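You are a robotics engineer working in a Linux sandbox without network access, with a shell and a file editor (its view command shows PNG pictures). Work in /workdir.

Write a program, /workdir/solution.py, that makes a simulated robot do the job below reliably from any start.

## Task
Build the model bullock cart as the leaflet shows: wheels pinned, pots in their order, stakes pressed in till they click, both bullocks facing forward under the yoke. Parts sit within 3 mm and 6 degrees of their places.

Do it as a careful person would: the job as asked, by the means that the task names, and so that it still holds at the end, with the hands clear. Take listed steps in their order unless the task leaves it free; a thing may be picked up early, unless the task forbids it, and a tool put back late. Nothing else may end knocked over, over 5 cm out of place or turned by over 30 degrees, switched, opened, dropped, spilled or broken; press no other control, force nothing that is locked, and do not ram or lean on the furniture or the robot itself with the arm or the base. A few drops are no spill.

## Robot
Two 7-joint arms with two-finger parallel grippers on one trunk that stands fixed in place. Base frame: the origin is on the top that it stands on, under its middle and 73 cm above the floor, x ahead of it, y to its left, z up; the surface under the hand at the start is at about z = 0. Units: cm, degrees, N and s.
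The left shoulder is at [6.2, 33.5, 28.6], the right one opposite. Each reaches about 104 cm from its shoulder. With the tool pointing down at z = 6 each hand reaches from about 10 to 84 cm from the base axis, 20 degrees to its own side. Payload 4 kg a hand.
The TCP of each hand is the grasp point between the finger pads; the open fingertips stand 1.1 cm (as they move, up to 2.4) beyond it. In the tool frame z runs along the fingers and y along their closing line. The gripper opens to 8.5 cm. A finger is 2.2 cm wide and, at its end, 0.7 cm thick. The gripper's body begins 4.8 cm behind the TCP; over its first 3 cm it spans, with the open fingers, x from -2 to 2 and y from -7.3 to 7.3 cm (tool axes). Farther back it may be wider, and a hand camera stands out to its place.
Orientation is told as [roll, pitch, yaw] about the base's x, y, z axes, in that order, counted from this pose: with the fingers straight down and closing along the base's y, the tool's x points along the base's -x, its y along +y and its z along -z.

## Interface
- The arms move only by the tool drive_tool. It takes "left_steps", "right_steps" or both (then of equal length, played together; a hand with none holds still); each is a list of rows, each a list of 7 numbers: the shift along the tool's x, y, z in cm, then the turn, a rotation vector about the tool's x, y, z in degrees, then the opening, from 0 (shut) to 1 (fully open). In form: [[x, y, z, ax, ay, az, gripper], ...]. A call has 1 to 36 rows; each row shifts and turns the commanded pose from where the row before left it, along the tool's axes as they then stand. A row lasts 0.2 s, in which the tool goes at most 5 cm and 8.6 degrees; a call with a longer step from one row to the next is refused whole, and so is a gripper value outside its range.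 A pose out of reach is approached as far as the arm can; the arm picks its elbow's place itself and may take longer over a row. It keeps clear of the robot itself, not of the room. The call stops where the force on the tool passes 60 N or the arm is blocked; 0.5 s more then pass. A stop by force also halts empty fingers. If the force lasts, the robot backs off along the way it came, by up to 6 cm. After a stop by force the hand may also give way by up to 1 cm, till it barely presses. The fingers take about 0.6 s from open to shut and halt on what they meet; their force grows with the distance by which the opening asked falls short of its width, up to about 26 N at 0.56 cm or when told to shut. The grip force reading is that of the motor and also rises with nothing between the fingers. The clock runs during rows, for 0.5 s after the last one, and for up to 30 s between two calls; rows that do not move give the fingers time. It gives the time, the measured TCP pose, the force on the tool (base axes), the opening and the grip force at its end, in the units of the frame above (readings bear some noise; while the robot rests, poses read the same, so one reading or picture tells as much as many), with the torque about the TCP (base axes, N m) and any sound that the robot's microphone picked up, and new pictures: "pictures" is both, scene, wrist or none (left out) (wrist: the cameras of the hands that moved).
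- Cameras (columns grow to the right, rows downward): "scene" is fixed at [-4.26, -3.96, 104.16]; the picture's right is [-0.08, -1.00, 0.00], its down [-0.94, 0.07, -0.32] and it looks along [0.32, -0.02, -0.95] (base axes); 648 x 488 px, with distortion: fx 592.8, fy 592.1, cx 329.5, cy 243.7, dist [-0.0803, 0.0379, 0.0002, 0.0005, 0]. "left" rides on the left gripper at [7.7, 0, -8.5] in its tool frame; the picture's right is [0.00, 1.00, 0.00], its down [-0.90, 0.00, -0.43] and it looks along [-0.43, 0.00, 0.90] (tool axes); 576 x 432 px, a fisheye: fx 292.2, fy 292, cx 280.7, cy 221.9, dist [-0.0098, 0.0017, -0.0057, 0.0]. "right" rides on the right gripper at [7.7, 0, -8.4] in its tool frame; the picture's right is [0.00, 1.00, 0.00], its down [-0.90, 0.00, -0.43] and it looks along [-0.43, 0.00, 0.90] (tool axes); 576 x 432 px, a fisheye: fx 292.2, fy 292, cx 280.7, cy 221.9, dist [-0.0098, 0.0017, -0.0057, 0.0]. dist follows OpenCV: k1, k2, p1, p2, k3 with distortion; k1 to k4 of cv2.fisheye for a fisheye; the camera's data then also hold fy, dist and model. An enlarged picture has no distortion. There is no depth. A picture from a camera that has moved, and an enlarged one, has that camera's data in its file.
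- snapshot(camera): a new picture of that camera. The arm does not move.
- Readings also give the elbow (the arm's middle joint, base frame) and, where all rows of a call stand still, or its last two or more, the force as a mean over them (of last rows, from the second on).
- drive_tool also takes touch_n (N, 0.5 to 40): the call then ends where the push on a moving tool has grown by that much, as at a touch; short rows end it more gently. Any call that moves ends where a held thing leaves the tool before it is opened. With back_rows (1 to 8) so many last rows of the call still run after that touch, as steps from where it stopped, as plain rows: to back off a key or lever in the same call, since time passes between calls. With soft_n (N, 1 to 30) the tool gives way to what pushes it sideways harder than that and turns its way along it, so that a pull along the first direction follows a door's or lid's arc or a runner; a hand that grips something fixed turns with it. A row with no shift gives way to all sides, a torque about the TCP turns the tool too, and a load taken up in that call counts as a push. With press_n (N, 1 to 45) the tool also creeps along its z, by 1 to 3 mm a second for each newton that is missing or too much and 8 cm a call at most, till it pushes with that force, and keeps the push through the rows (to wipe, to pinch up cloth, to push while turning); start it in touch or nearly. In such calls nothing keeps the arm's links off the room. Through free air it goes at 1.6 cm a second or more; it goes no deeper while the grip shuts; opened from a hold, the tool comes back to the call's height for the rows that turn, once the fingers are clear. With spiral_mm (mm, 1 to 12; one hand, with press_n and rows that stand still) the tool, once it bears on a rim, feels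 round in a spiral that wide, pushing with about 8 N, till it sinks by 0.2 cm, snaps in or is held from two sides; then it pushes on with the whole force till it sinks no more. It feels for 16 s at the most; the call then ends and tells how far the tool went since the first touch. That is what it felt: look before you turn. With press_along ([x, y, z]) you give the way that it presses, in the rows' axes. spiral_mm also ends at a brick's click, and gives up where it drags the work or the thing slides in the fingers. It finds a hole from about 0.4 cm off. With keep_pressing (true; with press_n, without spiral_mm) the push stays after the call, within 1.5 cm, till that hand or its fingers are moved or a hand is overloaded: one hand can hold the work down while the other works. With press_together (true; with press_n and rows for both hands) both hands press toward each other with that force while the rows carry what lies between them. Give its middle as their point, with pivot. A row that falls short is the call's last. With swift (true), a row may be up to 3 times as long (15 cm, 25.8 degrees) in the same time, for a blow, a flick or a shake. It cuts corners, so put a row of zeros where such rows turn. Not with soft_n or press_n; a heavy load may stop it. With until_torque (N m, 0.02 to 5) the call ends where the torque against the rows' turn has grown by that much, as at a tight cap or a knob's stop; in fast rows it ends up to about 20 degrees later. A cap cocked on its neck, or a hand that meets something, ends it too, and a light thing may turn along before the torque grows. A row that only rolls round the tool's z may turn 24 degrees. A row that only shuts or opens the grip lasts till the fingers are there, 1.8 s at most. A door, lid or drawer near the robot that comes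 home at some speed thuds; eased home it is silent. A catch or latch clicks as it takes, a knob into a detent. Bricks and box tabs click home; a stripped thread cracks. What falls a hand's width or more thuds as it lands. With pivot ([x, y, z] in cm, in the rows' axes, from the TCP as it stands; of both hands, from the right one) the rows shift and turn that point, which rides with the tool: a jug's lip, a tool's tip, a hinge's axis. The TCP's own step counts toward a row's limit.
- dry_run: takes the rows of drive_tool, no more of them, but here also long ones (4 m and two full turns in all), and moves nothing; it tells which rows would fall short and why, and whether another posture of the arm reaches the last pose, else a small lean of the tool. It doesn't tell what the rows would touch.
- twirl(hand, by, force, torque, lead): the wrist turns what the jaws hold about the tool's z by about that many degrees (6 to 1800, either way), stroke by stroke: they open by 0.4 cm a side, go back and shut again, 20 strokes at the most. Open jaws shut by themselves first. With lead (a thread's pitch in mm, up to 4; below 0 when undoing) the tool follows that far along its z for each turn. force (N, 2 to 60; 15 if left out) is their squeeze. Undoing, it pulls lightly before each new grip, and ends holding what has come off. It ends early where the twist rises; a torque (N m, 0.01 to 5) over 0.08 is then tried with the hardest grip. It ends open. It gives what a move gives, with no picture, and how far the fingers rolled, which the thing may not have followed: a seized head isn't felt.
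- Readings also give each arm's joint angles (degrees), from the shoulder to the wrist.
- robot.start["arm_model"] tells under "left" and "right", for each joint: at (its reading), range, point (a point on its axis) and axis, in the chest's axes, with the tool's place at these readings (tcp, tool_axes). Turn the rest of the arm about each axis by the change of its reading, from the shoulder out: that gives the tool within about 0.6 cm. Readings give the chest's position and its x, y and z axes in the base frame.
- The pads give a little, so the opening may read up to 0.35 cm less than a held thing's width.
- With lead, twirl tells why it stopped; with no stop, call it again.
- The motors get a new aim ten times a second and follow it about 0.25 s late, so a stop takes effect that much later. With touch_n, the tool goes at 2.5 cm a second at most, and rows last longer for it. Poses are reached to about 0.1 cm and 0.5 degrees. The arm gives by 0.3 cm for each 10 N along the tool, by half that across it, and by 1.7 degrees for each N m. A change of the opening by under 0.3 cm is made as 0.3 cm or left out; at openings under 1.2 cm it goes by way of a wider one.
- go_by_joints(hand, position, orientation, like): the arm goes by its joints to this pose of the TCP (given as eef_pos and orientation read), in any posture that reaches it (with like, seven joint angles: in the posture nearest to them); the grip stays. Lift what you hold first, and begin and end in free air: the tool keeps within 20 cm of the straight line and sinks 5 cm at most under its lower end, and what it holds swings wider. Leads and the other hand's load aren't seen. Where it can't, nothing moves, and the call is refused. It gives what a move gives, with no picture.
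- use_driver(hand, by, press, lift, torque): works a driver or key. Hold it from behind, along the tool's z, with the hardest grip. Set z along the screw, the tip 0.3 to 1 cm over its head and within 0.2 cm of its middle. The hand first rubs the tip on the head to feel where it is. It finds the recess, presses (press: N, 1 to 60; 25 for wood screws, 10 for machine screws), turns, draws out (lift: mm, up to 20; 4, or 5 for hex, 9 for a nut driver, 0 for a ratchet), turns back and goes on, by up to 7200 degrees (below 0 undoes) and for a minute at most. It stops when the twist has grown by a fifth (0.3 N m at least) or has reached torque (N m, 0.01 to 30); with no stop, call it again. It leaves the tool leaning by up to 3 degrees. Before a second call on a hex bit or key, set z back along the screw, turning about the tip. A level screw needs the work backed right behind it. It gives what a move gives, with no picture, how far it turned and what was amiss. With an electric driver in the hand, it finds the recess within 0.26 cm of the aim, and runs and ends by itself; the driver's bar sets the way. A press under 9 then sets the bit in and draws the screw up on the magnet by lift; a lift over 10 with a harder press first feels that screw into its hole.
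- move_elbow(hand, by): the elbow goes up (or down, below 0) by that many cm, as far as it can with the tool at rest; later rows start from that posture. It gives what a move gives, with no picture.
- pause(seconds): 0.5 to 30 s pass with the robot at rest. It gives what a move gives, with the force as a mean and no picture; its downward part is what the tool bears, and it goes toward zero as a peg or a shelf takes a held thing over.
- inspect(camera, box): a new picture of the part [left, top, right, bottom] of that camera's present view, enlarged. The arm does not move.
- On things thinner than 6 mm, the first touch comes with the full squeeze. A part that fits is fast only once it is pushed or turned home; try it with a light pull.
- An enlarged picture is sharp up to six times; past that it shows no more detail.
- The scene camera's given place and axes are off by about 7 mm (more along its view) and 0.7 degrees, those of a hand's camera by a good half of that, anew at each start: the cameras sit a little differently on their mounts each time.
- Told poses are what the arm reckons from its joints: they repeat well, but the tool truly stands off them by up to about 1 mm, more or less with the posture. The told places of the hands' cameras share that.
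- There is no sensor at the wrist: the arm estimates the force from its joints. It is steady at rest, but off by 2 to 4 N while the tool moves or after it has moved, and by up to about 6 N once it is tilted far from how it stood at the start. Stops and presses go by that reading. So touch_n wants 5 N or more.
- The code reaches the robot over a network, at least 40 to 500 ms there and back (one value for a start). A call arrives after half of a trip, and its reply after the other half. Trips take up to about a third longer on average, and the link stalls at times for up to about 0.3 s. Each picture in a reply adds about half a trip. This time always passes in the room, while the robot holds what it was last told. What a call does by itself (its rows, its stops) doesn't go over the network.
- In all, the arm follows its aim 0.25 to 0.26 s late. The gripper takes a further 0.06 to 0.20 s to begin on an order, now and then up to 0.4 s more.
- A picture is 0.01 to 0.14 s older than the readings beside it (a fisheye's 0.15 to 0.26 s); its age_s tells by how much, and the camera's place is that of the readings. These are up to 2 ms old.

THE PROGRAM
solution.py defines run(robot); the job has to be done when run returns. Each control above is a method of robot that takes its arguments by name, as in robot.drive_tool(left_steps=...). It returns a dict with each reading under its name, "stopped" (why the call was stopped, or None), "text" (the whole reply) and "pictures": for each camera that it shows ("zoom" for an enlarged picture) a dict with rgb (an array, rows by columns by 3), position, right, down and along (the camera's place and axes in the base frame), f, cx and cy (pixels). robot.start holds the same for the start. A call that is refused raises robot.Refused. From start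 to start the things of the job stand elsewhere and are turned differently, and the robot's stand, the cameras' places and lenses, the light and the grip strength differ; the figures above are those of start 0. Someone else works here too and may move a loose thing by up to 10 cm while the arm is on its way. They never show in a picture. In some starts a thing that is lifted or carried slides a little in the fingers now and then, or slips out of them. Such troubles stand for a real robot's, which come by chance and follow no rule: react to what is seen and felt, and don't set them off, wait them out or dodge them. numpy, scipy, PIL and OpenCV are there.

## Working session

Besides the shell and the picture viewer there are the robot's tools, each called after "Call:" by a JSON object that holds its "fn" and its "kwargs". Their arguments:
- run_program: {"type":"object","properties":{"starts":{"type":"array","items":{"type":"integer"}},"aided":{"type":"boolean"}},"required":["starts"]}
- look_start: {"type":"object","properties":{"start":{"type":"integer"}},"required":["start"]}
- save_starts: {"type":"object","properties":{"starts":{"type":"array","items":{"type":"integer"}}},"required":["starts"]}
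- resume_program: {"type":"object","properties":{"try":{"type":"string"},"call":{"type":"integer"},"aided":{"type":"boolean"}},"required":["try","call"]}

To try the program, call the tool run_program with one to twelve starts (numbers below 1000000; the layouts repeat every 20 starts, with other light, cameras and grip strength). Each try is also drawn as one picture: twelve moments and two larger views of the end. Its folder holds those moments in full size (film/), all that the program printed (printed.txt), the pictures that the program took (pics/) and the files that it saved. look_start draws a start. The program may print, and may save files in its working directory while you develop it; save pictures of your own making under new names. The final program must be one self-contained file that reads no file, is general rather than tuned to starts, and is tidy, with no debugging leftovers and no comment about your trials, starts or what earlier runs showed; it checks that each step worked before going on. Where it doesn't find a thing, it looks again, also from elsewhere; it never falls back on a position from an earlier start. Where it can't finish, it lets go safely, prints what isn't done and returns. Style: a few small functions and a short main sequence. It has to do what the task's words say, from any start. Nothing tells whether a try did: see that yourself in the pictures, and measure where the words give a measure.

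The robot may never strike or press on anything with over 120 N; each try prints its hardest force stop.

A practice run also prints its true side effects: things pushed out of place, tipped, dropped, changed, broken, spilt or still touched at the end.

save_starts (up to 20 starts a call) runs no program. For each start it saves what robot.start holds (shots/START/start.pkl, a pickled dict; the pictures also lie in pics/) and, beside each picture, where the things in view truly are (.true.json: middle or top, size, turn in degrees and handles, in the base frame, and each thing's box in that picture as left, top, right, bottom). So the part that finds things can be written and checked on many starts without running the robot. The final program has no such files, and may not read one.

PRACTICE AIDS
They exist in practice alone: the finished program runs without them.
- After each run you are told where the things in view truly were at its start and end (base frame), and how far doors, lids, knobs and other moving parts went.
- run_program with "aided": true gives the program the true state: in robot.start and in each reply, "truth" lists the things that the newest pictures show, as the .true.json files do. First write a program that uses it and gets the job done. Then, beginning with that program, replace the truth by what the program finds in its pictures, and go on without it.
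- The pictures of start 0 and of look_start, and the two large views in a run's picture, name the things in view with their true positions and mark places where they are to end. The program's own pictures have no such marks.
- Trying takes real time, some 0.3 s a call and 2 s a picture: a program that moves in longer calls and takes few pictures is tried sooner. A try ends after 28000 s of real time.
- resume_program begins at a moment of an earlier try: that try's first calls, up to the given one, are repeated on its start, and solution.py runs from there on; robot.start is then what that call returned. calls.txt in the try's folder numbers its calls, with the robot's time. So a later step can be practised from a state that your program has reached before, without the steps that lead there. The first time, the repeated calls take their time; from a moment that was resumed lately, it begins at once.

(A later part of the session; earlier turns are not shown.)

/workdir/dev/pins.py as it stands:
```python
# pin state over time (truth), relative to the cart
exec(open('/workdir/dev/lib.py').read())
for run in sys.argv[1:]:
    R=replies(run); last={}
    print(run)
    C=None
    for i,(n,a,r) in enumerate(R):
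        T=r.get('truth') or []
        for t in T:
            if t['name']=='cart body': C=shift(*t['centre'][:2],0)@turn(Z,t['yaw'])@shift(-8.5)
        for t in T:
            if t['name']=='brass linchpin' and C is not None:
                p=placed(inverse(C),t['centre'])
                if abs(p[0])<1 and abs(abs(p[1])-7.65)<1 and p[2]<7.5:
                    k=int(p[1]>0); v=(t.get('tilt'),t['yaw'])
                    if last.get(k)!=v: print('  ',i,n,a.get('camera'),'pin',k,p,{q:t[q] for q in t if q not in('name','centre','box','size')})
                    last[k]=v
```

Call:
{"fn": "run_program", "kwargs": {"starts": [4,7,9,12,13,14], "aided": true}}

```text
start 4: the program ran to its end; ended at 1232 s after 741 calls; force stops 0; side effects: none; picture: runs/018_start4/film.png
truly, at the start (base frame, cm): cart body middle [36.1, -14.9, 4.8], turned -94.0 degrees; cart wheel middle [29.8, 9.2, 5.1], turned 5.0 degrees; brass linchpin middle [34.1, 15.1, 2.2], turned 5.0 degrees; side rail middle [31.7, -54.5, 1.1], turned 5.0 degrees; toy bullock middle [29.5, -45.9, 5.1], turned 5.0 degrees; cart wheel middle [43.7, 10.5, 5.1], turned 5.0 degrees; brass linchpin middle [38.4, 15.5, 2.2], turned 5.0 degrees; side rail middle [31.3, -50.3, 1.1], turned 5.0 degrees; toy bullock middle [29.1, -40.7, 5.1], turned 5.0 degrees; orange pot middle [46.0, -40.1, 3.1], turned 5.0 degrees; purple pot middle [47.1, -52.4, 3.1], turned 5.0 degrees; teal pot middle [46.6, -46.2, 3.1], turned 5.0 degrees; red yoke middle [41.5, -44.2, 1.1], turned 5.0 degrees; yellow stake middle [24.7, 20.9, 3.5], turned 5.0 degrees; yellow stake middle [29.0, 21.4, 3.5], turned 5.0 degrees; yellow stake middle [33.4, 21.8, 3.5], turned 5.0 degrees
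truly, at the end (base frame, cm): cart body middle [36.1, -14.9, 4.8], turned -94.0 degrees; cart wheel middle [42.4, -6.7, 6.3], turned -94.0 degrees; brass linchpin middle [44.2, -6.9, 6.8], turned 32.0 degrees; side rail middle [33.4, -6.2, 12.3], turned 86.0 degrees; toy bullock middle [31.8, -22.1, 6.1], turned -95.0 degrees; cart wheel middle [31.0, -6.0, 6.3], turned -94.0 degrees; brass linchpin middle [29.0, -5.9, 6.8], turned 29.0 degrees; side rail middle [39.8, -6.5, 12.3], turned 86.0 degrees; toy bullock middle [39.4, -22.6, 6.1], turned -94.0 degrees; orange pot middle [36.9, -1.7, 10.2], turned 61.0 degrees; purple pot middle [36.6, -6.3, 10.2], turned 76.0 degrees; teal pot middle [36.4, -11.0, 10.2], turned 82.0 degrees; red yoke middle [35.5, -24.6, 8.7], turned 86.0 degrees; yellow stake middle [39.5, -12.6, 10.4], turned 16.0 degrees; yellow stake middle [39.8, -6.6, 10.4], turned 35.0 degrees; yellow stake middle [40.2, -0.6, 10.4], turned 47.0 degrees
Trying again: the wheel slipped from the left hand's grip.
Trying again: the teal pot is not where it was.

start 7: the program ran to its end; ended at 940 s after 696 calls; force stops 0; side effects: none; picture: runs/018_start7/film.png
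truly, at the start (base frame, cm): cart body middle [38.0, -13.1, 4.8], turned -90.0 degrees; cart wheel middle [27.6, 10.5, 5.1], turned -1.0 degrees; brass linchpin middle [32.5, 15.9, 2.2], turned -1.0 degrees; side rail middle [31.4, -54.5, 1.1], turned 7.0 degrees; toy bullock middle [29.0, -45.9, 5.1], turned 7.0 degrees; cart wheel middle [41.6, 10.2, 5.1], turned -1.0 degrees; brass linchpin middle [36.9, 15.8, 2.2], turned -1.0 degrees; side rail middle [30.9, -50.3, 1.1], turned 7.0 degrees; toy bullock middle [28.4, -40.7, 5.1], turned 7.0 degrees; orange pot middle [45.3, -39.6, 3.1], turned 7.0 degrees; purple pot middle [46.7, -51.9, 3.1], turned 7.0 degrees; teal pot middle [46.0, -45.7, 3.1], turned 7.0 degrees; red yoke middle [40.9, -43.8, 1.1], turned 7.0 degrees; yellow stake middle [23.8, 22.7, 3.5], turned -1.0 degrees; yellow stake middle [28.2, 22.7, 3.5], turned -1.0 degrees; yellow stake middle [32.6, 22.6, 3.5], turned -1.0 degrees
truly, at the end (base frame, cm): cart body middle [38.0, -13.1, 4.8], turned -90.0 degrees; cart wheel middle [43.7, -4.5, 6.3], turned -90.0 degrees; brass linchpin middle [45.7, -4.6, 6.7], turned 28.0 degrees; side rail middle [34.8, -4.5, 12.3], turned 90.0 degrees; toy bullock middle [34.2, -20.5, 6.1], turned -91.0 degrees; cart wheel middle [32.3, -4.6, 6.3], turned -90.0 degrees; brass linchpin middle [30.4, -4.5, 6.8], turned 60.0 degrees; side rail middle [41.3, -4.6, 12.3], turned 90.0 degrees; toy bullock middle [41.9, -20.5, 6.1], turned -90.0 degrees; orange pot middle [38.0, 0.1, 10.2], turned 67.0 degrees; purple pot middle [38.0, -4.5, 10.2], turned 82.0 degrees; teal pot middle [38.0, -9.2, 10.2], turned 67.0 degrees; red yoke middle [38.0, -22.9, 8.7], turned 90.0 degrees; yellow stake middle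 [41.2, -10.5, 10.4], turned 44.0 degrees; yellow stake middle [41.2, -4.5, 10.4], turned -1.0 degrees; yellow stake middle [41.2, 1.5, 10.4], turned 29.0 degrees

start 9: the program ran to its end; ended at 1021 s after 717 calls; force stops 0; side effects: none; picture: runs/018_start9/film.png
truly, at the start (base frame, cm): cart body middle [28.5, -15.0, 4.8], turned -82.0 degrees; cart wheel middle [17.8, 11.3, 5.1], turned -4.0 degrees; brass linchpin middle [22.9, 16.4, 2.2], turned -4.0 degrees; side rail middle [21.8, -52.2, 1.1], turned 0.0 degrees; toy bullock middle [20.4, -43.4, 5.1], turned 0.0 degrees; cart wheel middle [31.7, 10.3, 5.1], turned -4.0 degrees; brass linchpin middle [27.3, 16.1, 2.2], turned -4.0 degrees; side rail middle [21.8, -48.0, 1.1], turned 0.0 degrees; toy bullock middle [20.4, -38.2, 5.1], turned 0.0 degrees; orange pot middle [37.3, -39.0, 3.1], turned 0.0 degrees; purple pot middle [37.3, -51.4, 3.1], turned 0.0 degrees; teal pot middle [37.3, -45.2, 3.1], turned 0.0 degrees; red yoke middle [32.4, -42.7, 1.1], turned 0.0 degrees; yellow stake middle [14.6, 23.7, 3.5], turned -4.0 degrees; yellow stake middle [19.0, 23.4, 3.5], turned -4.0 degrees; yellow stake middle [23.4, 23.1, 3.5], turned -4.0 degrees
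truly, at the end (base frame, cm): cart body middle [28.5, -15.0, 4.8], turned -82.0 degrees; cart wheel middle [33.0, -5.8, 6.3], turned -82.0 degrees; brass linchpin middle [19.9, -7.6, 6.8], turned -147.0 degrees; side rail middle [24.2, -7.0, 12.3], turned 98.0 degrees; toy bullock middle [25.7, -23.0, 6.1], turned -82.0 degrees; cart wheel middle [21.7, -7.3, 6.3], turned -82.0 degrees; brass linchpin middle [35.0, -5.5, 6.8], turned 20.0 degrees; side rail middle [30.5, -6.2, 12.3], turned 98.0 degrees; toy bullock middle [33.4, -21.9, 6.1], turned -82.0 degrees; orange pot middle [26.8, -2.0, 10.2], turned 68.0 degrees; purple pot middle [27.3, -6.5, 10.2], turned 84.0 degrees; teal pot middle [28.0, -11.2, 10.2], turned 68.0 degrees; red yoke middle [29.8, -24.6, 8.7], turned 98.0 degrees; yellow stake middle [31.4, -12.1, 10.4], turned 49.0 degrees; yellow stake middle [30.5, -6.1, 10.4], turned 35.0 degrees; yellow stake middle [29.7, -0.2, 10.4], turned 19.0 degrees
Trying again: the bullock is not where it was.

start 12: the program ran to its end; ended at 1061 s after 647 calls; force stops 0; side effects: none; picture: runs/018_start12/film.png
truly, at the start (base frame, cm): cart body middle [32.6, -5.0, 4.8], turned -95.0 degrees; cart wheel middle [24.0, 18.5, 5.1], turned 0.0 degrees; brass linchpin middle [28.8, 24.0, 2.2], turned 0.0 degrees; side rail middle [26.8, -42.2, 1.1], turned 0.0 degrees; toy bullock middle [25.4, -33.4, 5.1], turned 0.0 degrees; cart wheel middle [38.0, 18.5, 5.1], turned 0.0 degrees; brass linchpin middle [33.2, 24.0, 2.2], turned 0.0 degrees; side rail middle [26.8, -38.0, 1.1], turned 0.0 degrees; toy bullock middle [25.4, -28.2, 5.1], turned 0.0 degrees; orange pot middle [42.3, -29.0, 3.1], turned 0.0 degrees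; purple pot middle [42.3, -41.4, 3.1], turned 0.0 degrees; teal pot middle [42.3, -35.2, 3.1], turned 0.0 degrees; red yoke middle [37.4, -32.7, 1.1], turned 0.0 degrees; yellow stake middle [20.0, 30.7, 3.5], turned 0.0 degrees; yellow stake middle [24.4, 30.7, 3.5], turned 0.0 degrees; yellow stake middle [28.8, 30.7, 3.5], turned 0.0 degrees
truly, at the end (base frame, cm): cart body middle [32.6, -5.0, 4.8], turned -95.0 degrees; cart wheel middle [39.0, 3.0, 6.3], turned -95.0 degrees; brass linchpin middle [41.0, 2.8, 6.8], turned -5.0 degrees; side rail middle [30.1, 3.7, 12.3], turned 85.0 degrees; toy bullock middle [35.8, -12.9, 6.1], turned -95.0 degrees; cart wheel middle [27.6, 4.0, 6.3], turned -95.0 degrees; brass linchpin middle [25.7, 4.1, 6.7], turned -65.0 degrees; side rail middle [36.5, 3.2, 12.3], turned 85.0 degrees; toy bullock middle [28.2, -12.1, 6.1], turned -96.0 degrees; orange pot middle [33.7, 8.1, 10.2], turned 63.0 degrees; purple pot middle [33.3, 3.5, 10.2], turned 51.0 degrees; teal pot middle [32.9, -1.1, 10.2], turned 55.0 degrees; red yoke middle [31.7, -14.7, 8.7], turned -95.0 degrees; yellow stake middle [36.0, -2.8, 10.4], turned -20.0 degrees; yellow stake middle [36.5, 3.2, 10.4], turned 10.0 degrees; yellow stake middle [37.0, 9.2, 10.4], turned -35.0 degrees
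Trying again: the purple pot is not where it was.

start 13: the program ran to its end; ended at 1053 s after 705 calls; force stops 0; side effects: none; picture: runs/018_start13/film.png
truly, at the start (base frame, cm): cart body middle [30.0, -14.1, 4.8], turned -93.0 degrees; cart wheel middle [23.0, 9.5, 5.1], turned 2.0 degrees; brass linchpin middle [27.6, 15.1, 2.2], turned 2.0 degrees; side rail middle [26.8, -51.0, 1.1], turned 1.0 degrees; toy bullock middle [25.2, -42.2, 5.1], turned 1.0 degrees; cart wheel middle [37.0, 10.0, 5.1], turned 2.0 degrees; brass linchpin middle [32.0, 15.3, 2.2], turned 2.0 degrees; side rail middle [26.8, -46.8, 1.1], turned 1.0 degrees; toy bullock middle [25.2, -37.0, 5.1], turned 1.0 degrees; orange pot middle [42.1, -37.6, 3.1], turned 1.0 degrees; purple pot middle [42.3, -50.0, 3.1], turned 1.0 degrees; teal pot middle [42.2, -43.8, 3.1], turned 1.0 degrees; red yoke middle [37.3, -41.3, 1.1], turned 1.0 degrees; yellow stake middle [18.5, 21.5, 3.5], turned 2.0 degrees; yellow stake middle [22.9, 21.7, 3.5], turned 2.0 degrees; yellow stake middle [27.3, 21.8, 3.5], turned 2.0 degrees
truly, at the end (base frame, cm): cart body middle [30.0, -14.1, 4.8], turned -93.0 degrees; cart wheel middle [36.1, -5.9, 6.3], turned -93.0 degrees; brass linchpin middle [38.0, -6.1, 6.8], turned 13.0 degrees; side rail middle [27.2, -5.5, 12.3], turned 87.0 degrees; toy bullock middle [25.2, -42.2, 5.1], turned 1.0 degrees; cart wheel middle [24.7, -5.3, 6.3], turned -93.0 degrees; brass linchpin middle [22.8, -5.2, 6.8], turned -31.0 degrees; side rail middle [33.6, -5.8, 12.3], turned 87.0 degrees; toy bullock middle [25.2, -37.0, 5.1], turned 1.0 degrees; orange pot middle [30.8, -1.1, 10.2], turned 57.0 degrees; purple pot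 middle [30.5, -5.7, 10.2], turned 87.0 degrees; teal pot middle [30.2, -10.3, 10.2], turned 57.0 degrees; red yoke middle [37.3, -41.3, 1.1], turned 1.0 degrees; yellow stake middle [33.3, -11.8, 10.4], turned 43.0 degrees; yellow stake middle [33.6, -5.8, 10.4], turned 13.0 degrees; yellow stake middle [34.0, 0.2, 10.4], turned 0.0 degrees
Trying again: there is no way to take the bullock.
Trying again: there is no way to take the bullock.
Trying again: there is no way to take the bullock.
Trying again: there is no way to take the bullock.
Trying again: there is no way to take the bullock.
Trying again: there is no way to take the bullock.
Not finished: there is no way to take the bullock. Not built in: bullock, bullock, yoke.

start 14: the program ran to its end; ended at 583 s after 324 calls; force stops 0; side effects: none; picture: runs/018_start14/film.png
truly, at the start (base frame, cm): cart body middle [37.8, -9.2, 4.8], turned -92.0 degrees; cart wheel middle [28.6, 14.6, 5.1], turned 0.0 degrees; brass linchpin middle [33.5, 20.1, 2.2], turned 0.0 degrees; side rail middle [31.1, -46.7, 1.1], turned 4.0 degrees; toy bullock middle [29.1, -38.0, 5.1], turned 4.0 degrees; cart wheel middle [42.6, 14.6, 5.1], turned 0.0 degrees; brass linchpin middle [37.9, 20.1, 2.2], turned 0.0 degrees; side rail middle [30.8, -42.5, 1.1], turned 4.0 degrees; toy bullock middle [28.7, -32.8, 5.1], turned 4.0 degrees; orange pot middle [45.7, -32.4, 3.1], turned 4.0 degrees; purple pot middle [46.5, -44.8, 3.1], turned 4.0 degrees; teal pot middle [46.1, -38.6, 3.1], turned 4.0 degrees; red yoke middle [41.0, -36.5, 1.1], turned 4.0 degrees; yellow stake middle [24.7, 26.8, 3.5], turned 0.0 degrees; yellow stake middle [29.1, 26.8, 3.5], turned 0.0 degrees; yellow stake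 middle [33.5, 26.8, 3.5], turned 0.0 degrees
truly, at the end (base frame, cm): cart body middle [37.8, -9.2, 4.8], turned -92.0 degrees; cart wheel middle [43.8, -0.9, 6.3], turned -92.0 degrees; brass linchpin middle [33.4, 20.1, 2.2], turned 0.0 degrees; side rail middle [31.1, -46.7, 1.1], turned 4.0 degrees; toy bullock middle [29.1, -38.0, 5.1], turned 4.0 degrees; cart wheel middle [32.4, -0.5, 6.3], turned -93.0 degrees; brass linchpin middle [37.8, 20.1, 2.2], turned 0.0 degrees; side rail middle [30.8, -42.5, 1.1], turned 4.0 degrees; toy bullock middle [28.7, -32.8, 5.1], turned 4.0 degrees; orange pot middle [45.7, -32.4, 3.1], turned 4.0 degrees; purple pot middle [46.5, -44.8, 3.1], turned 4.0 degrees; teal pot middle [46.1, -38.6, 3.1], turned 4.0 degrees; red yoke middle [41.0, -36.5, 1.1], turned 4.0 degrees; yellow stake middle [24.6, 26.9, 3.5], turned 0.0 degrees; yellow stake middle [29.0, 26.9, 3.5], turned 0.0 degrees; yellow stake middle [33.4, 26.9, 3.5], turned -1.0 degrees
Trying again: the linchpin does not go in.
Trying again: the cart is not in sight.
Trying again: the cart is not in sight.
Trying again: the cart is not in sight.
Trying again: the cart is not in sight.
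Trying again: the cart is not in sight.
Not finished: the cart is not in sight. Not built in: linchpin, linchpin, orange pot, purple pot, teal pot, stake, stake, stake, stake, stake, stake, rail, rail, bullock, bullock, yoke.
```

```bash
cd /workdir; python3 dev/judge.py 018
```

```text
018_start4 742 calls 0s wheel0:0.02/20 linch2:0.08/3 linch3:0.14/3 worst 0.17 orange pot
     !! trouble 0 the wheel slipped from the left hand's grip call 75 ['fetch', 'move', 'follow', 'order']
     !! trouble 6 the teal pot is not where it was call 307 ['fetch', 'grasp']
018_start7 697 calls 0s linch2:0.12/3 linch3:0.07/7 worst 0.18 bullock
018_start9 718 calls 0s linch2:0.17/4 linch3:0.12/4 worst 0.17 linchpin
     !! trouble 15 the bullock is not where it was call 542 ['fetch', 'grasp']
018_start12 648 calls 0s wheel1:0.03/15 linch2:0.06/6 linch3:0.06/5 worst 0.13 yoke
     !! trouble 5 the purple pot is not where it was call 211 ['fetch', 'grasp']
018_start13 706 calls 0s
     !! trouble 15 there is no way to take the bullock call 559 ['fetch', 'choose']
     !! trouble 15 there is no way to take the bullock call 587 ['fetch', 'choose']
     !! trouble 15 there is no way to take the bullock call 615 ['fetch', 'choose']
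     !! trouble 15 there is no way to take the bullock call 643 ['fetch', 'choose']
     !! trouble 15 there is no way to take the bullock call 672 ['fetch', 'choose']
     !! trouble 15 there is no way to take the bullock call 701 ['fetch', 'choose']
     >> Not finished: there is no way to take the bullock. Not built in: bullock, bullock, yoke.
018_start14 325 calls 0s
     !! trouble 2 the linchpin does not go in call 176 ['insert']
     >> Not finished: the cart is not in sight. Not built in: linchpin, linchpin, orange pot, purple pot, teal pot, stake, stake, stake, stake, stake, stake, rail, rail, bullo
```

```bash
cd /workdir; python3 dev/pins.py 018_start7 018_start12 018_start4 018_start9 018_start13 | cut -c1-75; grep -n "== fill" runs/018_start7/log.txt | cut -c1-80 | tr '\n' ';'; echo; awk '/== fill 3 /,/== fill 4 /' runs/018_start7/log.txt | awk "/touch_n': 8/,/== fill/" | grep -v "snapshot\|inspect\|fit cart" | cut -c1-130
```

```text
018_start7
   157 drive_tool None pin 0 [-0.  -7.6  6.8] {'yaw': 59.0, 'tilt': 0, 'foo
   158 drive_tool None pin 0 [-0.  -7.6  6.7] {'yaw': 59.0, 'tilt': 7, 'foo
   174 drive_tool None pin 0 [-0.  -7.6  6.7] {'yaw': 59.0, 'tilt': 6, 'foo
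   179 drive_tool None pin 0 [-0.1 -7.6  6.7] {'yaw': 59.0, 'tilt': 7, 'foo
   184 drive_tool None pin 0 [-0.  -7.6  6.8] {'yaw': 59.0, 'tilt': 5, 'foo
   189 drive_tool None pin 0 [-0.1 -7.6  6.7] {'yaw': 59.0, 'tilt': 7, 'foo
   194 drive_tool None pin 0 [-0.1 -7.6  6.8] {'yaw': 60.0, 'tilt': 3, 'foo
   217 drive_tool None pin 1 [0.  7.7 6.8] {'yaw': 29.0, 'tilt': 1, 'foot_t
   218 drive_tool None pin 1 [0.  7.7 6.8] {'yaw': 29.0, 'tilt': 5, 'foot_t
   229 drive_tool None pin 1 [-0.1  7.7  6.8] {'yaw': 29.0, 'tilt': 4, 'foo
   234 drive_tool None pin 1 [-0.1  7.7  6.8] {'yaw': 29.0, 'tilt': 5, 'foo
   244 drive_tool None pin 1 [0.  7.7 6.7] {'yaw': 29.0, 'tilt': 7, 'foot_t
   249 drive_tool None pin 1 [-0.1  7.7  6.7] {'yaw': 29.0, 'tilt': 6, 'foo
   255 drive_tool None pin 1 [0.  7.7 6.7] {'yaw': 29.0, 'tilt': 7, 'foot_t
   259 drive_tool None pin 1 [0.  7.7 6.8] {'yaw': 29.0, 'tilt': 0, 'foot_t
   260 drive_tool None pin 1 [0.  7.7 6.8] {'yaw': 29.0, 'tilt': 5, 'foot_t
   264 drive_tool None pin 1 [-0.1  7.7  6.7] {'yaw': 28.0, 'tilt': 7, 'foo
   274 drive_tool None pin 1 [0.  7.7 6.8] {'yaw': 28.0, 'tilt': 0, 'foot_t
   275 drive_tool None pin 1 [0.  7.7 6.7] {'yaw': 28.0, 'tilt': 6, 'foot_t
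   279 drive_tool None pin 1 [-0.1  7.7  6.8] {'yaw': 28.0, 'tilt': 5, 'foo
   284 drive_tool None pin 1 [0.  7.7 6.7] {'yaw': 28.0, 'tilt': 7, 'foot_t
018_start12
   133 drive_tool None pin 0 [-0.06 -7.68  6.8 ] {'yaw': -65.0, 'tilt': 0, 
   134 drive_tool None pin 0 [-0.06 -7.68  6.7 ] {'yaw': -65.0, 'tilt': 7, 
   145 drive_tool None pin 0 [-0.06 -7.68  6.8 ] {'yaw': -65.0, 'tilt': 5, 
   168 drive_tool None pin 1 [-0.    7.69  6.8 ] {'yaw': -5.0, 'tilt': 0, '
   169 drive_tool None pin 1 [-0.    7.69  6.8 ] {'yaw': -5.0, 'tilt': 4, '
   432 drive_tool None pin 0 [ 0.04 -7.67  6.7 ] {'yaw': -65.0, 'tilt': 6, 
   565 drive_tool None pin 1 [-0.    7.69  6.8 ] {'yaw': -5.0, 'tilt': 5, '
018_start4
   184 drive_tool None pin 0 [ 0.12 -7.7   6.8 ] {'yaw': 29.0, 'tilt': 0, '
   186 drive_tool None pin 0 [ 0.12 -7.7   6.7 ] {'yaw': 28.0, 'tilt': 7, '
   198 drive_tool None pin 0 [ 0.02 -7.71  6.8 ] {'yaw': 29.0, 'tilt': 3, '
   221 drive_tool None pin 1 [-0.15  7.52  6.8 ] {'yaw': 32.0, 'tilt': 1, '
   222 drive_tool None pin 1 [-0.15  7.52  6.8 ] {'yaw': 31.0, 'tilt': 5, '
   233 drive_tool None pin 1 [-0.05  7.52  6.7 ] {'yaw': 31.0, 'tilt': 6, '
   238 drive_tool None pin 1 [-0.15  7.61  6.7 ] {'yaw': 31.0, 'tilt': 7, '
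   243 drive_tool None pin 1 [-0.05  7.52  6.7 ] {'yaw': 32.0, 'tilt': 7, '
   248 drive_tool None pin 1 [-0.05  7.52  6.8 ] {'yaw': 32.0, 'tilt': 3, '
018_start9
   134 drive_tool None pin 0 [-0.02 -7.49  6.8 ] {'yaw': -147.0, 'tilt': 1,
   135 drive_tool None pin 0 [-0.02 -7.49  6.7 ] {'yaw': -147.0, 'tilt': 7,
   146 drive_tool None pin 0 [-0.02 -7.49  6.8 ] {'yaw': -147.0, 'tilt': 3,
   169 drive_tool None pin 1 [-0.    7.76  6.8 ] {'yaw': 19.0, 'tilt': 1, '
   170 drive_tool None pin 1 [-0.    7.76  6.8 ] {'yaw': 19.0, 'tilt': 5, '
   181 drive_tool None pin 1 [0.1  7.74 6.7 ] {'yaw': 19.0, 'tilt': 7, 'foo
   186 drive_tool None pin 1 [-0.    7.76  6.8 ] {'yaw': 19.0, 'tilt': 6, '
   191 drive_tool None pin 1 [0.1  7.74 6.7 ] {'yaw': 19.0, 'tilt': 7, 'foo
   196 drive_tool None pin 1 [-0.    7.76  6.7 ] {'yaw': 19.0, 'tilt': 8, '
   201 drive_tool None pin 1 [-0.    7.76  6.8 ] {'yaw': 19.0, 'tilt': 5, '
   206 drive_tool None pin 1 [-0.    7.76  6.8 ] {'yaw': 20.0, 'tilt': 4, '
   636 drive_tool None pin 0 [-0.02 -7.49  6.8 ] {'yaw': -147.0, 'tilt': 4,
018_start13
   134 drive_tool None pin 0 [-0.02 -7.56  6.8 ] {'yaw': -31.0, 'tilt': 1, 
   135 drive_tool None pin 0 [-0.01 -7.66  6.8 ] {'yaw': -31.0, 'tilt': 4, 
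   164 drive_tool None pin 1 [0.09 7.57 6.8 ] {'yaw': 14.0, 'tilt': 0, 'foo
   165 drive_tool None pin 1 [0.09 7.57 6.8 ] {'yaw': 14.0, 'tilt': 6, 'foo
   176 drive_tool None pin 1 [-0.01  7.57  6.7 ] {'yaw': 13.0, 'tilt': 8, '
   181 drive_tool None pin 1 [0.09 7.57 6.8 ] {'yaw': 13.0, 'tilt': 5, 'foo
   186 drive_tool None pin 1 [-0.01  7.57  6.7 ] {'yaw': 13.0, 'tilt': 6, '
   191 drive_tool None pin 1 [0.09 7.57 6.7 ] {'yaw': 13.0, 'tilt': 8, 'foo
   196 drive_tool None pin 1 [-0.01  7.57  6.8 ] {'yaw': 13.0, 'tilt': 5, '
   201 drive_tool None pin 1 [0.09 7.57 6.7 ] {'yaw': 13.0, 'tilt': 8, 'foo
   206 drive_tool None pin 1 [0.09 7.57 6.7 ] {'yaw': 13.0, 'tilt': 5, 'foo
   211 drive_tool None pin 1 [-0.01  7.57  6.7 ] {'yaw': 13.0, 'tilt': 6, '
   216 drive_tool None pin 1 [-0.01  7.57  6.8 ] {'yaw': 13.0, 'tilt': 5, '
   221 drive_tool None pin 1 [-0.01  7.57  6.7 ] {'yaw': 13.0, 'tilt': 6, '
   226 drive_tool None pin 1 [0.09 7.57 6.7 ] {'yaw': 13.0, 'tilt': 8, 'foo
   231 drive_tool None pin 1 [0.09 7.57 6.8 ] {'yaw': 13.0, 'tilt': 4, 'foo
81:== fill 0 wheel [ 0.  -5.7  6.3] call 65;131:== fill 1 wheel [0.  5.7 6.3] call 91;216:== fill 2 linchpin [ 0.   -7.65  6.9 ] call 138;320:== fill 3 linchpin [0.   7.65 6.9 ] call 198;467:== fill 4 orange pot [-4.6  0.   7.7] call 286;515:== fill 5 purple pot [0.  0.  7.7] call 311;561:== fill 6 teal pot [4.6 0.  7.7] call 334;607:== fill 7 stake [-6.  -3.2  8.5] call 357;664:== fill 8 stake [ 0.  -3.2  8.5] call 391;718:== fill 9 stake [ 6.  -3.2  8.5] call 422;770:== fill 10 stake [-6.   3.2  8.5] call 451;824:== fill 11 stake [0.  3.2 8.5] call 482;881:== fill 12 stake [6.  3.2 8.5] call 516;936:== fill 13 rail [ 0.  -3.2 11.8] call 548;984:== fill 14 rail [ 0.   3.2 11.8] call 573;1030:== fill 15 bullock [14.1 -3.8  1.5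] call 596;1077:== fill 16 bullock [14.1  3.8  1.5] call 620;1123:== fill 17 yoke [18.3  0.   8.1] call 643;
   #217 l 8r {'touch_n': 8} [46.16 -4.59  9.98] [  -0.4    0.1 -179.6] F [-2.   1.3  1.9] w 1.12 
   #218 l 1r  [46.17 -4.59  9.85] [  -0.4    0.1 -179.6] F [-1.9  2.6 -0.6] w 2.0 
  fit linchpin mark 0.40 at [45.64 -4.62  6.89] step [-0.01 -0.07  0.01  3.62 -0.28 -0.  ]
  fit linchpin mark 0.40 at [45.64 -4.62  6.89] step [-0.01 -0.07  0.01  3.61 -0.27 -0.  ]
   #221 l 4r  [46.17 -4.54 14.92] [  -0.4    0.2 -179.6] F [-1.1  0.8  0.8] w 2.0 
   #222 l 1r  [46.16 -4.56 17.26] [  -0.4    0.2 -179.6] F [-0.5  1.  -1.1] w 2.52 
   #223 l 3r  [46.29 -4.61 15.12] [  0.1  -7.3 179.7] F [-0.8  0.4 -0.5] w 2.52 
   #224 l 2r  [46.41 -4.52 11.96] [  -0.3   -6.9 -179.7] F [0.6 0.9 0. ] w 2.52 
   #225 l 1r  [46.34 -4.53 10.01] [  0.   -7.2 179.9] F [-0.1 -0.5 -0.4] w 2.52 
  fit linchpin mark 0.36 at [45.65 -4.61  6.88] step [-0.01 -0.08  0.01  4.97 -2.44 -0.01]
  fit linchpin mark 0.36 at [45.66 -4.6   6.88] step [-0.   -0.08  0.01  5.29 -3.41 -0.01]
   #228 l 1r  [46.38 -4.42  9.92] [ -0.1  -7.2 179.9] F [ 0.6  0.3 -1.5] w 2.52 
   #229 l 1r  [46.36 -4.4   9.94] [ -0.1  -7.2 179.9] F [-1.6  0.3 -1.7] w 1.4 
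   #230 l 1r  [46.37 -4.39  9.92] [ -0.1  -7.2 179.9] F [-1.6  0.3 -1.6] w 2.52 
  fit linchpin mark 0.33 at [45.64 -4.55  6.9 ] step [-0.01 -0.02  0.   -5.18 -1.86 -0.  ]
  fit linchpin mark 0.33 at [45.64 -4.55  6.9 ] step [-0.01 -0.01  0.   -5.04 -1.74 -0.  ]
   #233 l 1r  [46.36 -4.78 10.02] [  0.2  -6.7 179.9] F [-3.   1.8 -2. ] w 2.52 
   #234 l 1r  [46.37 -4.76 10.03] [  0.2  -6.7 179.9] F [-3.   1.7 -2. ] w 1.52 
   #235 l 1r  [46.37 -4.76 10.03] [  0.2  -6.7 179.9] F [-3.   1.8 -2. ] w 2.52 
  fit linchpin mark 0.36 at [45.66 -4.6   6.9 ] step [ 0.   -0.05  0.01  4.86 -2.94 -0.  ]
  fit linchpin mark 0.36 at [45.66 -4.6   6.9 ] step [-0.   -0.05  0.01  4.89 -2.91 -0.  ]
   #238 l 1r  [46.38 -4.38 10.02] [  0.   -7.2 179.9] F [-1.1  0.1 -0.7] w 2.52 
   #239 l 1r  [46.37 -4.4   9.95] [ -0.1  -7.2 179.9] F [0.7 0.  0.2] w 1.52 
   #240 l 1r  [46.37 -4.4   9.95] [ -0.1  -7.1 179.9] F [0.6 0.1 0.2] w 2.52 
  fit linchpin mark 0.34 at [45.64 -4.55  6.91] step [ 0.01 -0.01  0.   -5.56 -3.63 -0.01]
  fit linchpin mark 0.34 at [45.64 -4.55  6.91] step [ 0.   -0.01  0.   -5.51 -3.41 -0.01]
   #243 l 1r  [46.3  -4.81  9.99] [ -0.1  -7.2 179.9] F [-2.1  0.7 -1.9] w 2.52 
   #244 l 1r  [46.3  -4.79 10.  ] [  -0.1   -7.2 -179.6] F [-1.8 -0.4 -1.9] w 1.52 
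   #245 l 1r  [46.31 -4.79  9.99] [  -0.1   -7.2 -179.6] F [-1.8 -0.4 -1.8] w 2.52 
  fit linchpin mark 0.36 at [45.63 -4.64  6.92] step [ 0.01 -0.09  0.01  6.62 -2.04 -0.  ]
  fit linchpin mark 0.36 at [45.64 -4.64  6.91] step [ 0.01 -0.09  0.    6.82 -3.02 -0.01]
   #248 l 1r  [46.38 -4.34 10.01] [  0.   -7.2 179.9] F [-0.7 -0.2 -0.4] w 2.52 
   #249 l 1r  [46.37 -4.35 10.01] [ -0.1  -7.1 179.9] F [-0.8  0.3 -0.1] w 1.6 
   #250 l 1r  [46.37 -4.35 10.01] [ -0.1  -7.2 179.9] F [-0.8  0.3 -0.1] w 2.52 
  fit linchpin mark 0.35 at [45.63 -4.53  6.91] step [ 0.01  0.02  0.   -6.93 -2.7  -0.  ]
  fit linchpin mark 0.35 at [45.63 -4.53  6.91] step [ 0.01  0.02  0.   -6.92 -2.68 -0.  ]
   #253 l 1r  [46.33 -4.82 10.02] [ -0.2  -6.5 179.9] F [-1.1  1.4 -0.8] w 2.52 
   #254 l 1r  [46.3  -4.82  9.91] [ -0.2  -6.8 180. ] F [ 0.3  2.  -1.2] w 1.52 
   #255 l 1r  [46.35 -4.87  9.93] [ -0.2  -6.8 180. ] F [ 0.7  2.4 -0.4] w 2.52 
  fit linchpin mark 0.36 at [45.63 -4.63  6.89] step [-0.   -0.09  0.    7.18 -0.84 -0.  ]
  fit linchpin mark 0.36 at [45.63 -4.63  6.89] step [ 0.   -0.09  0.    7.29 -1.59 -0.01]
   #258 l 1r  [46.36 -4.33 10.07] [ -0.1  -6.7 180. ] F [-0.9  2.  -1.4] w 2.52 
   #259 l 1r  [46.37 -4.29 10.02] [  0.3  -7.  179.9] F [-0.2  1.1 -0.9] w 1.6 
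   #260 l 1r  [46.37 -4.3  10.02] [  0.3  -7.  179.9] F [-0.2  1.1 -0.9] w 2.52 
  fit linchpin mark 0.36 at [45.64 -4.6   6.9 ] step [-0.   -0.07  0.01  5.05 -2.12 -0.  ]
  fit linchpin mark 0.35 at [45.64 -4.59  6.89] step [ 0.01 -0.06  0.    5.17 -2.89 -0.  ]
   #263 l 1r  [46.38 -4.34  9.99] [ -0.2  -6.7 180. ] F [-0.5  0.3 -3.2] w 2.52 
   #264 l 1r  [46.35 -4.36  9.94] [ -0.2  -6.8 179.9] F [-0.4 -0.2 -1.8] w 1.52 
   #265 l 1r  [46.35 -4.35  9.94] [ -0.2  -6.8 180. ] F [-0.4 -0.2 -1.8] w 2.52 
  fit linchpin mark 0.41 at [45.64 -4.48  6.89] step [-0.    0.04  0.   -7.32 -0.96  0.  ]
  fit linchpin mark 0.41 at [45.64 -4.48  6.89] step [-0.    0.04  0.   -7.34 -0.96  0.  ]
   #268 l 1r  [46.34 -4.76 10.  ] [ -0.5  -7.2 180. ] F [-0.3  1.2 -0.1] w 2.52 
   #269 l 1r  [46.36 -4.75 10.  ] [  0.   -7.4 179.9] F [ 0.1  1.9 -1.8] w 1.52 
   #270 l 1r  [46.36 -4.76 10.  ] [  0.   -7.4 179.9] F [ 0.1  1.9 -1.8] w 2.52 
  fit linchpin mark 0.35 at [45.63 -4.66  6.91] step [-0.01 -0.1   0.01  7.06 -0.86 -0.  ]
  fit linchpin mark 0.36 at [45.63 -4.66  6.9 ] step [-0.   -0.1   0.    7.1  -1.71 -0.  ]
   #273 l 1r  [46.34 -4.37 10.02] [ -0.2  -6.7 179.9] F [-3.3  0.2 -0.2] w 2.52 
   #274 l 1r  [46.34 -4.37 10.01] [ -0.2  -6.7 180. ] F [-3.4  0.2 -0.2] w 1.52 
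   #275 l 1r  [46.34 -4.38 10.02] [ -0.2  -6.7 180. ] F [-3.3  0.2 -0.1] w 2.52 
  fit linchpin mark 0.38 at [45.62 -4.61  6.9 ] step [-0.01 -0.09  0.01  6.09 -1.36 -0.  ]
  fit linchpin mark 0.37 at [45.63 -4.61  6.9 ] step [ 0.01 -0.09  0.    6.4  -2.81 -0.01]
   #278 l 1r  [46.39 -4.37  9.86] [  0.   -7.5 179.9] F [-0.9  1.4 -0.7] w 2.52 
   #279 l 1r  [46.39 -4.41 10.  ] [  0.   -7.4 179.9] F [-0.6  0.7 -0.3] w 1.52 
   #280 l 1r  [46.39 -4.4   9.99] [  0.   -7.4 179.9] F [-0.5  0.7 -0.3] w 2.52 
  fit linchpin mark 0.34 at [45.65 -4.56  6.9 ] step [ 0.   -0.01  0.   -5.73 -2.67 -0.  ]
  fit linchpin mark 0.34 at [45.65 -4.56  6.9 ] step [ 0.01 -0.01  0.   -5.73 -2.7  -0.  ]
   #283 l 1r  [46.34 -4.79  9.92] [  -0.2   -6.7 -179.6] F [ 0.4  0.4 -1.1] w 2.52 
   #284 l 1r  [46.33 -4.79  9.92] [  -0.2   -6.8 -179.6] F [ 0.4  0.4 -1.1] w 1.52 
   #285 l 1r  [46.33 -4.78  9.91] [  -0.2   -6.8 -179.6] F [ 0.4  0.5 -1.1] w 2.52 
   #286 l 4r  [46.33 -4.79 14.88] [  -0.2   -6.7 -179.5] F [ 1.   0.1 -2. ] w 2.52 
== fill 4 orange pot [-4.6  0.   7.7] call 286
```

```bash
cd /workdir; awk '/== fill 2 /,/trouble 2/' runs/018_start14/log.txt | grep -v "snapshot\|inspect\|fit linch" | cut -c1-170 | head -60; grep "fit cart" runs/018_start14/log.txt | cut -c1-100 | awk 'NR<=16 || NR>28' | head -40
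```

```text
== fill 2 linchpin [ 0.   -7.65  6.9 ] call 116
  direct_way 1.33 l w1.19 3.3s
  direct_way 1.39 l w1.19 3.2s
   #117 l 1r  [43.64 -1.13 16.85] [-0.5  1.1 87.5] F [ 2.9 -0.7 -1.9] w 2.52 
   #118 l 24r  [33.28 26.86 13.16] [   0.2   14.8 -104.8] F [ 1.5 -0.6 -3.6] w 2.52 
   #119 l 1r  [33.29 26.95 10.35] [  -0.4   15.6 -105. ] F [ 0.8 -1.7 -1.1] w 2.52 
   #121 l 2r  [33.35 26.62  7.3 ] [   0.1   14.9 -104.9] F [ 2.2 -1.4 -0.9] w 2.52 
   #122 l 4r {'touch_n': 9} [33.33 26.78  5.39] [   0.1   14.9 -104.9] F [ 2.4 -0.5 -1.9] w 2.52 
   #124 l 1r  [33.36 26.76  5.41] [   0.2   14.9 -105.4] F [ 2.2 -1.  -1.7] w 1.16 
   #125 l 5r  [33.38 26.84  9.38] [   0.1   14.8 -105.4] F [ 2.2 -3.3 -3.2] w 1.16 
   #127 l 1r  [33.38 26.83  9.4 ] [   0.1   14.9 -105.4] F [ 2.5 -3.4 -3. ] w 1.16 
   #128 l 12r  [30.01 -0.35 16.95] [  0.6  15.2 177.6] F [ 2.2 -0.8 -1.2] w 1.16 
  fit cart mark 0.93 at [38.37 -0.64  0.05] step [ 0.21  0.16  0.05  0.75 -0.72  0.4 ]
   #131 l 4r  [30.16 -0.4  11.94] [ -0.6  15.6 177.3] F [ 2.  -1.2 -1.8] w 1.16 
  fit cart mark 0.94 at [38.37 -0.7   0.08] step [-0.   -0.06  0.08  0.95 -0.9  -0.03]
   #134 l 1r  [30.02 -0.57 11.69] [ -1.1  15.8 177.2] F [ 2.   0.4 -1.2] w 1.16 
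   #135 l 8r {'touch_n': 8} [30.07 -0.45 11.56] [ -1.1  15.7 177.2] F [ 1.8 -0.8 -1. ] w 1.16 stopped in row 4 (left hand): the force on the tool changed 
   #136 l 1r  [29.99 -0.55 12.01] [ -1.   15.8 177.2] F [ 1.2 -1.7 -1.3] w 1.16 
  fit cart mark 0.93 at [38.34 -0.69  0.11] step [-0.03  0.01  0.11  0.89 -0.89 -0.  ]
   #139 l 1r  [30.05 -0.46 11.61] [ -1.1  15.7 177.2] F [ 0.3 -0.8 -1.6] w 1.16 
   #140 l 8r {'touch_n': 8} [30.07 -0.51 11.54] [ -1.1  15.8 177.2] F [ 0.2  0.2 -0.9] w 1.16 stopped in row 4 (left hand): the force on the tool changed 
   #141 l 1r  [29.99 -0.49 12.  ] [ -1.   15.8 177.2] F [ 0.3  0.  -1. ] w 1.16 
  fit cart mark 0.93 at [38.32 -0.68  0.1 ] step [-0.02  0.01  0.1   0.91 -0.87 -0.  ]
   #144 l 1r  [29.98 -0.5  11.69] [ -1.1  15.8 177.2] F [0.  1.1 0.1] w 1.16 
   #145 l 8r {'touch_n': 8} [30.01 -0.45 11.55] [ -0.9  15.6 176.9] F [ 1.8  1.  -1.3] w 1.16 stopped in row 4 (left hand): the force on the tool changed 
   #146 l 1r  [30.03 -0.48 11.99] [ -0.8  15.7 177.4] F [ 1.8 -0.4 -2.2] w 1.16 
  fit cart mark 0.93 at [38.34 -0.7   0.08] step [ 0.02 -0.01  0.08  0.89 -0.91 -0.01]
   #149 l 1r  [30.16 -0.61 11.67] [ -0.9  15.6 177.4] F [ 2.1 -0.4 -1.9] w 1.16 
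   #150 l 8r {'touch_n': 8} [30.27 -0.56 11.35] [ -0.9  15.7 177. ] F [ 1.7 -1.1  0.2] w 1.16 stopped in row 4 (left hand): the force on the tool changed 
   #151 l 1r  [29.85 -0.59 11.99] [ -0.8  15.8 177.5] F [ 2.4 -1.6 -2.3] w 1.16 
  fit cart mark 0.92 at [38.28 -0.72  0.09] step [-0.06 -0.02  0.09  0.86 -0.89  0.02]
   #154 l 1r  [29.97 -0.2  11.72] [ -0.9  15.8 177. ] F [ 1.7 -1.4 -2.4] w 1.16 
   #155 l 8r {'touch_n': 8} [29.96 -0.25 11.49] [ -0.9  15.7 177. ] F [ 2.3 -0.8 -1.6] w 1.16 stopped in row 4 (left hand): the force on the tool changed 
   #156 l 1r  [29.99 -0.63 11.97] [ -0.9  15.8 177.5] F [ 2.5 -1.3 -2.2] w 1.16 
  fit cart mark 0.93 at [38.32 -0.74  0.1 ] step [ 0.04 -0.02  0.1   0.92 -0.91  0.01]
   #159 l 1r  [29.91 -0.55 11.7 ] [ -0.9  15.8 177.5] F [ 2.  -1.5 -1.2] w 1.16 
   #160 l 8r {'touch_n': 8} [29.93 -0.55 11.54] [ -1.   15.7 177. ] F [ 1.4 -1.  -1.4] w 1.16 stopped in row 4 (left hand): the force on the tool changed 
   #161 l 1r  [29.97 -0.61 12.03] [ -1.   15.7 177.5] F [ 2.1 -0.9 -4. ] w 1.16 
  fit cart mark 0.93 at [38.31 -0.7   0.09] step [-0.01  0.04  0.09  0.93 -0.85  0.01]
   #164 l 1r  [30.16 -0.4  11.63] [ -1.   15.7 177. ] F [ 2.3 -0.6 -4.2] w 1.16 
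   #165 l 8r {'touch_n': 8} [30.23 -0.49 11.36] [ -1.   15.8 177. ] F [ 0.8 -0.2 -2.4] w 1.16 stopped in row 4 (left hand): the force on the tool changed 
   #166 l 1r  [30.01 -0.48 12.05] [ -0.9  15.8 177.5] F [ 2.6 -1.5 -2.1] w 1.16 
  fit cart mark 0.93 at [38.31 -0.68  0.12] step [-0.    0.02  0.12  0.91 -0.88 -0.  ]
   #169 l 1r  [29.77 -0.32 11.65] [ -1.   15.8 177.4] F [ 3.2 -1.5 -2.9] w 1.16 
   #170 l 8r {'touch_n': 8} [29.83 -0.38 11.51] [ -1.   15.7 177.5] F [ 2.5 -1.3 -0.8] w 1.16 stopped in row 4 (left hand): the force on the tool changed 
   #171 l 1r  [30.03 -0.48 12.06] [ -1.1  15.3 176.9] F [ 1.5  0.2 -3. ] w 1.16 
  fit cart mark 0.92 at [38.33 -0.71  0.1 ] step [ 0.02 -0.04  0.1   0.86 -0.86 -0.07]
   #174 l 1r  [30.08 -0.63 11.66] [ -1.   15.8 177. ] F [ 1.6 -0.9 -2.7] w 1.16 
   #175 l 8r {'touch_n': 8} [30.07 -0.6  11.51] [ -0.9  15.8 177.5] F [ 2.  -1.3 -2.5] w 1.16 stopped in row 4 (left hand): the force on the tool changed 
   #176 l 1r  [29.97 -0.5  11.98] [ -0.9  15.8 177. ] F [ 1.2 -1.8 -0.9] w 1.16 
!! trouble 2 the linchpin does not go in call 176 ['insert']
  fit cart mark 0.92 at [38.23 -1.27  0.08] step [ 0.18 -0.61  0.08 -0.61 -0.42 -1.08]
  fit cart mark 0.95 at [38.08 -1.1   0.01] step [-0.15  0.17  0.01 -0.66 -0.42  0.14]
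  fit cart mark 0.96 at [38.09 -1.09  0.04] step [ 0.01  0.01  0.04 -0.63 -0.39  0.02]
  fit cart mark 0.93 at [38.13 -1.02  0.04] step [ 0.03  0.06  0.04 -0.52 -0.34 -0.2 ]
  fit cart mark 0.93 at [38.33 -0.85 -0.12] step [ 0.2   0.18 -0.12 -0.73 -0.43 -0.26]
  fit cart mark 0.95 at [38.22 -0.78 -0.21] step [-0.12  0.07 -0.21 -0.75 -0.51  0.11]
  fit cart mark 0.95 at [38.19 -0.82 -0.16] step [-0.02 -0.04 -0.16 -0.71 -0.55  0.08]
  fit cart mark 0.89 at [38.16 -0.8  -0.09] step [-0.03  0.02 -0.09 -0.44 -0.34 -0.09]
  fit cart mark 0.93 at [38.37 -0.64  0.05] step [ 0.21  0.16  0.05  0.75 -0.72  0.4 ]
  fit cart mark 0.94 at [38.37 -0.7   0.08] step [-0.   -0.06  0.08  0.95 -0.9  -0.03]
  fit cart mark 0.93 at [38.34 -0.69  0.11] step [-0.03  0.01  0.11  0.89 -0.89 -0.  ]
  fit cart mark 0.93 at [38.32 -0.68  0.1 ] step [-0.02  0.01  0.1   0.91 -0.87 -0.  ]
  fit cart mark 0.93 at [38.34 -0.7   0.08] step [ 0.02 -0.01  0.08  0.89 -0.91 -0.01]
  fit cart mark 0.92 at [38.28 -0.72  0.09] step [-0.06 -0.02  0.09  0.86 -0.89  0.02]
  fit cart mark 0.93 at [38.32 -0.74  0.1 ] step [ 0.04 -0.02  0.1   0.92 -0.91  0.01]
  fit cart mark 0.93 at [38.31 -0.7   0.09] step [-0.01  0.04  0.09  0.93 -0.85  0.01]
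```

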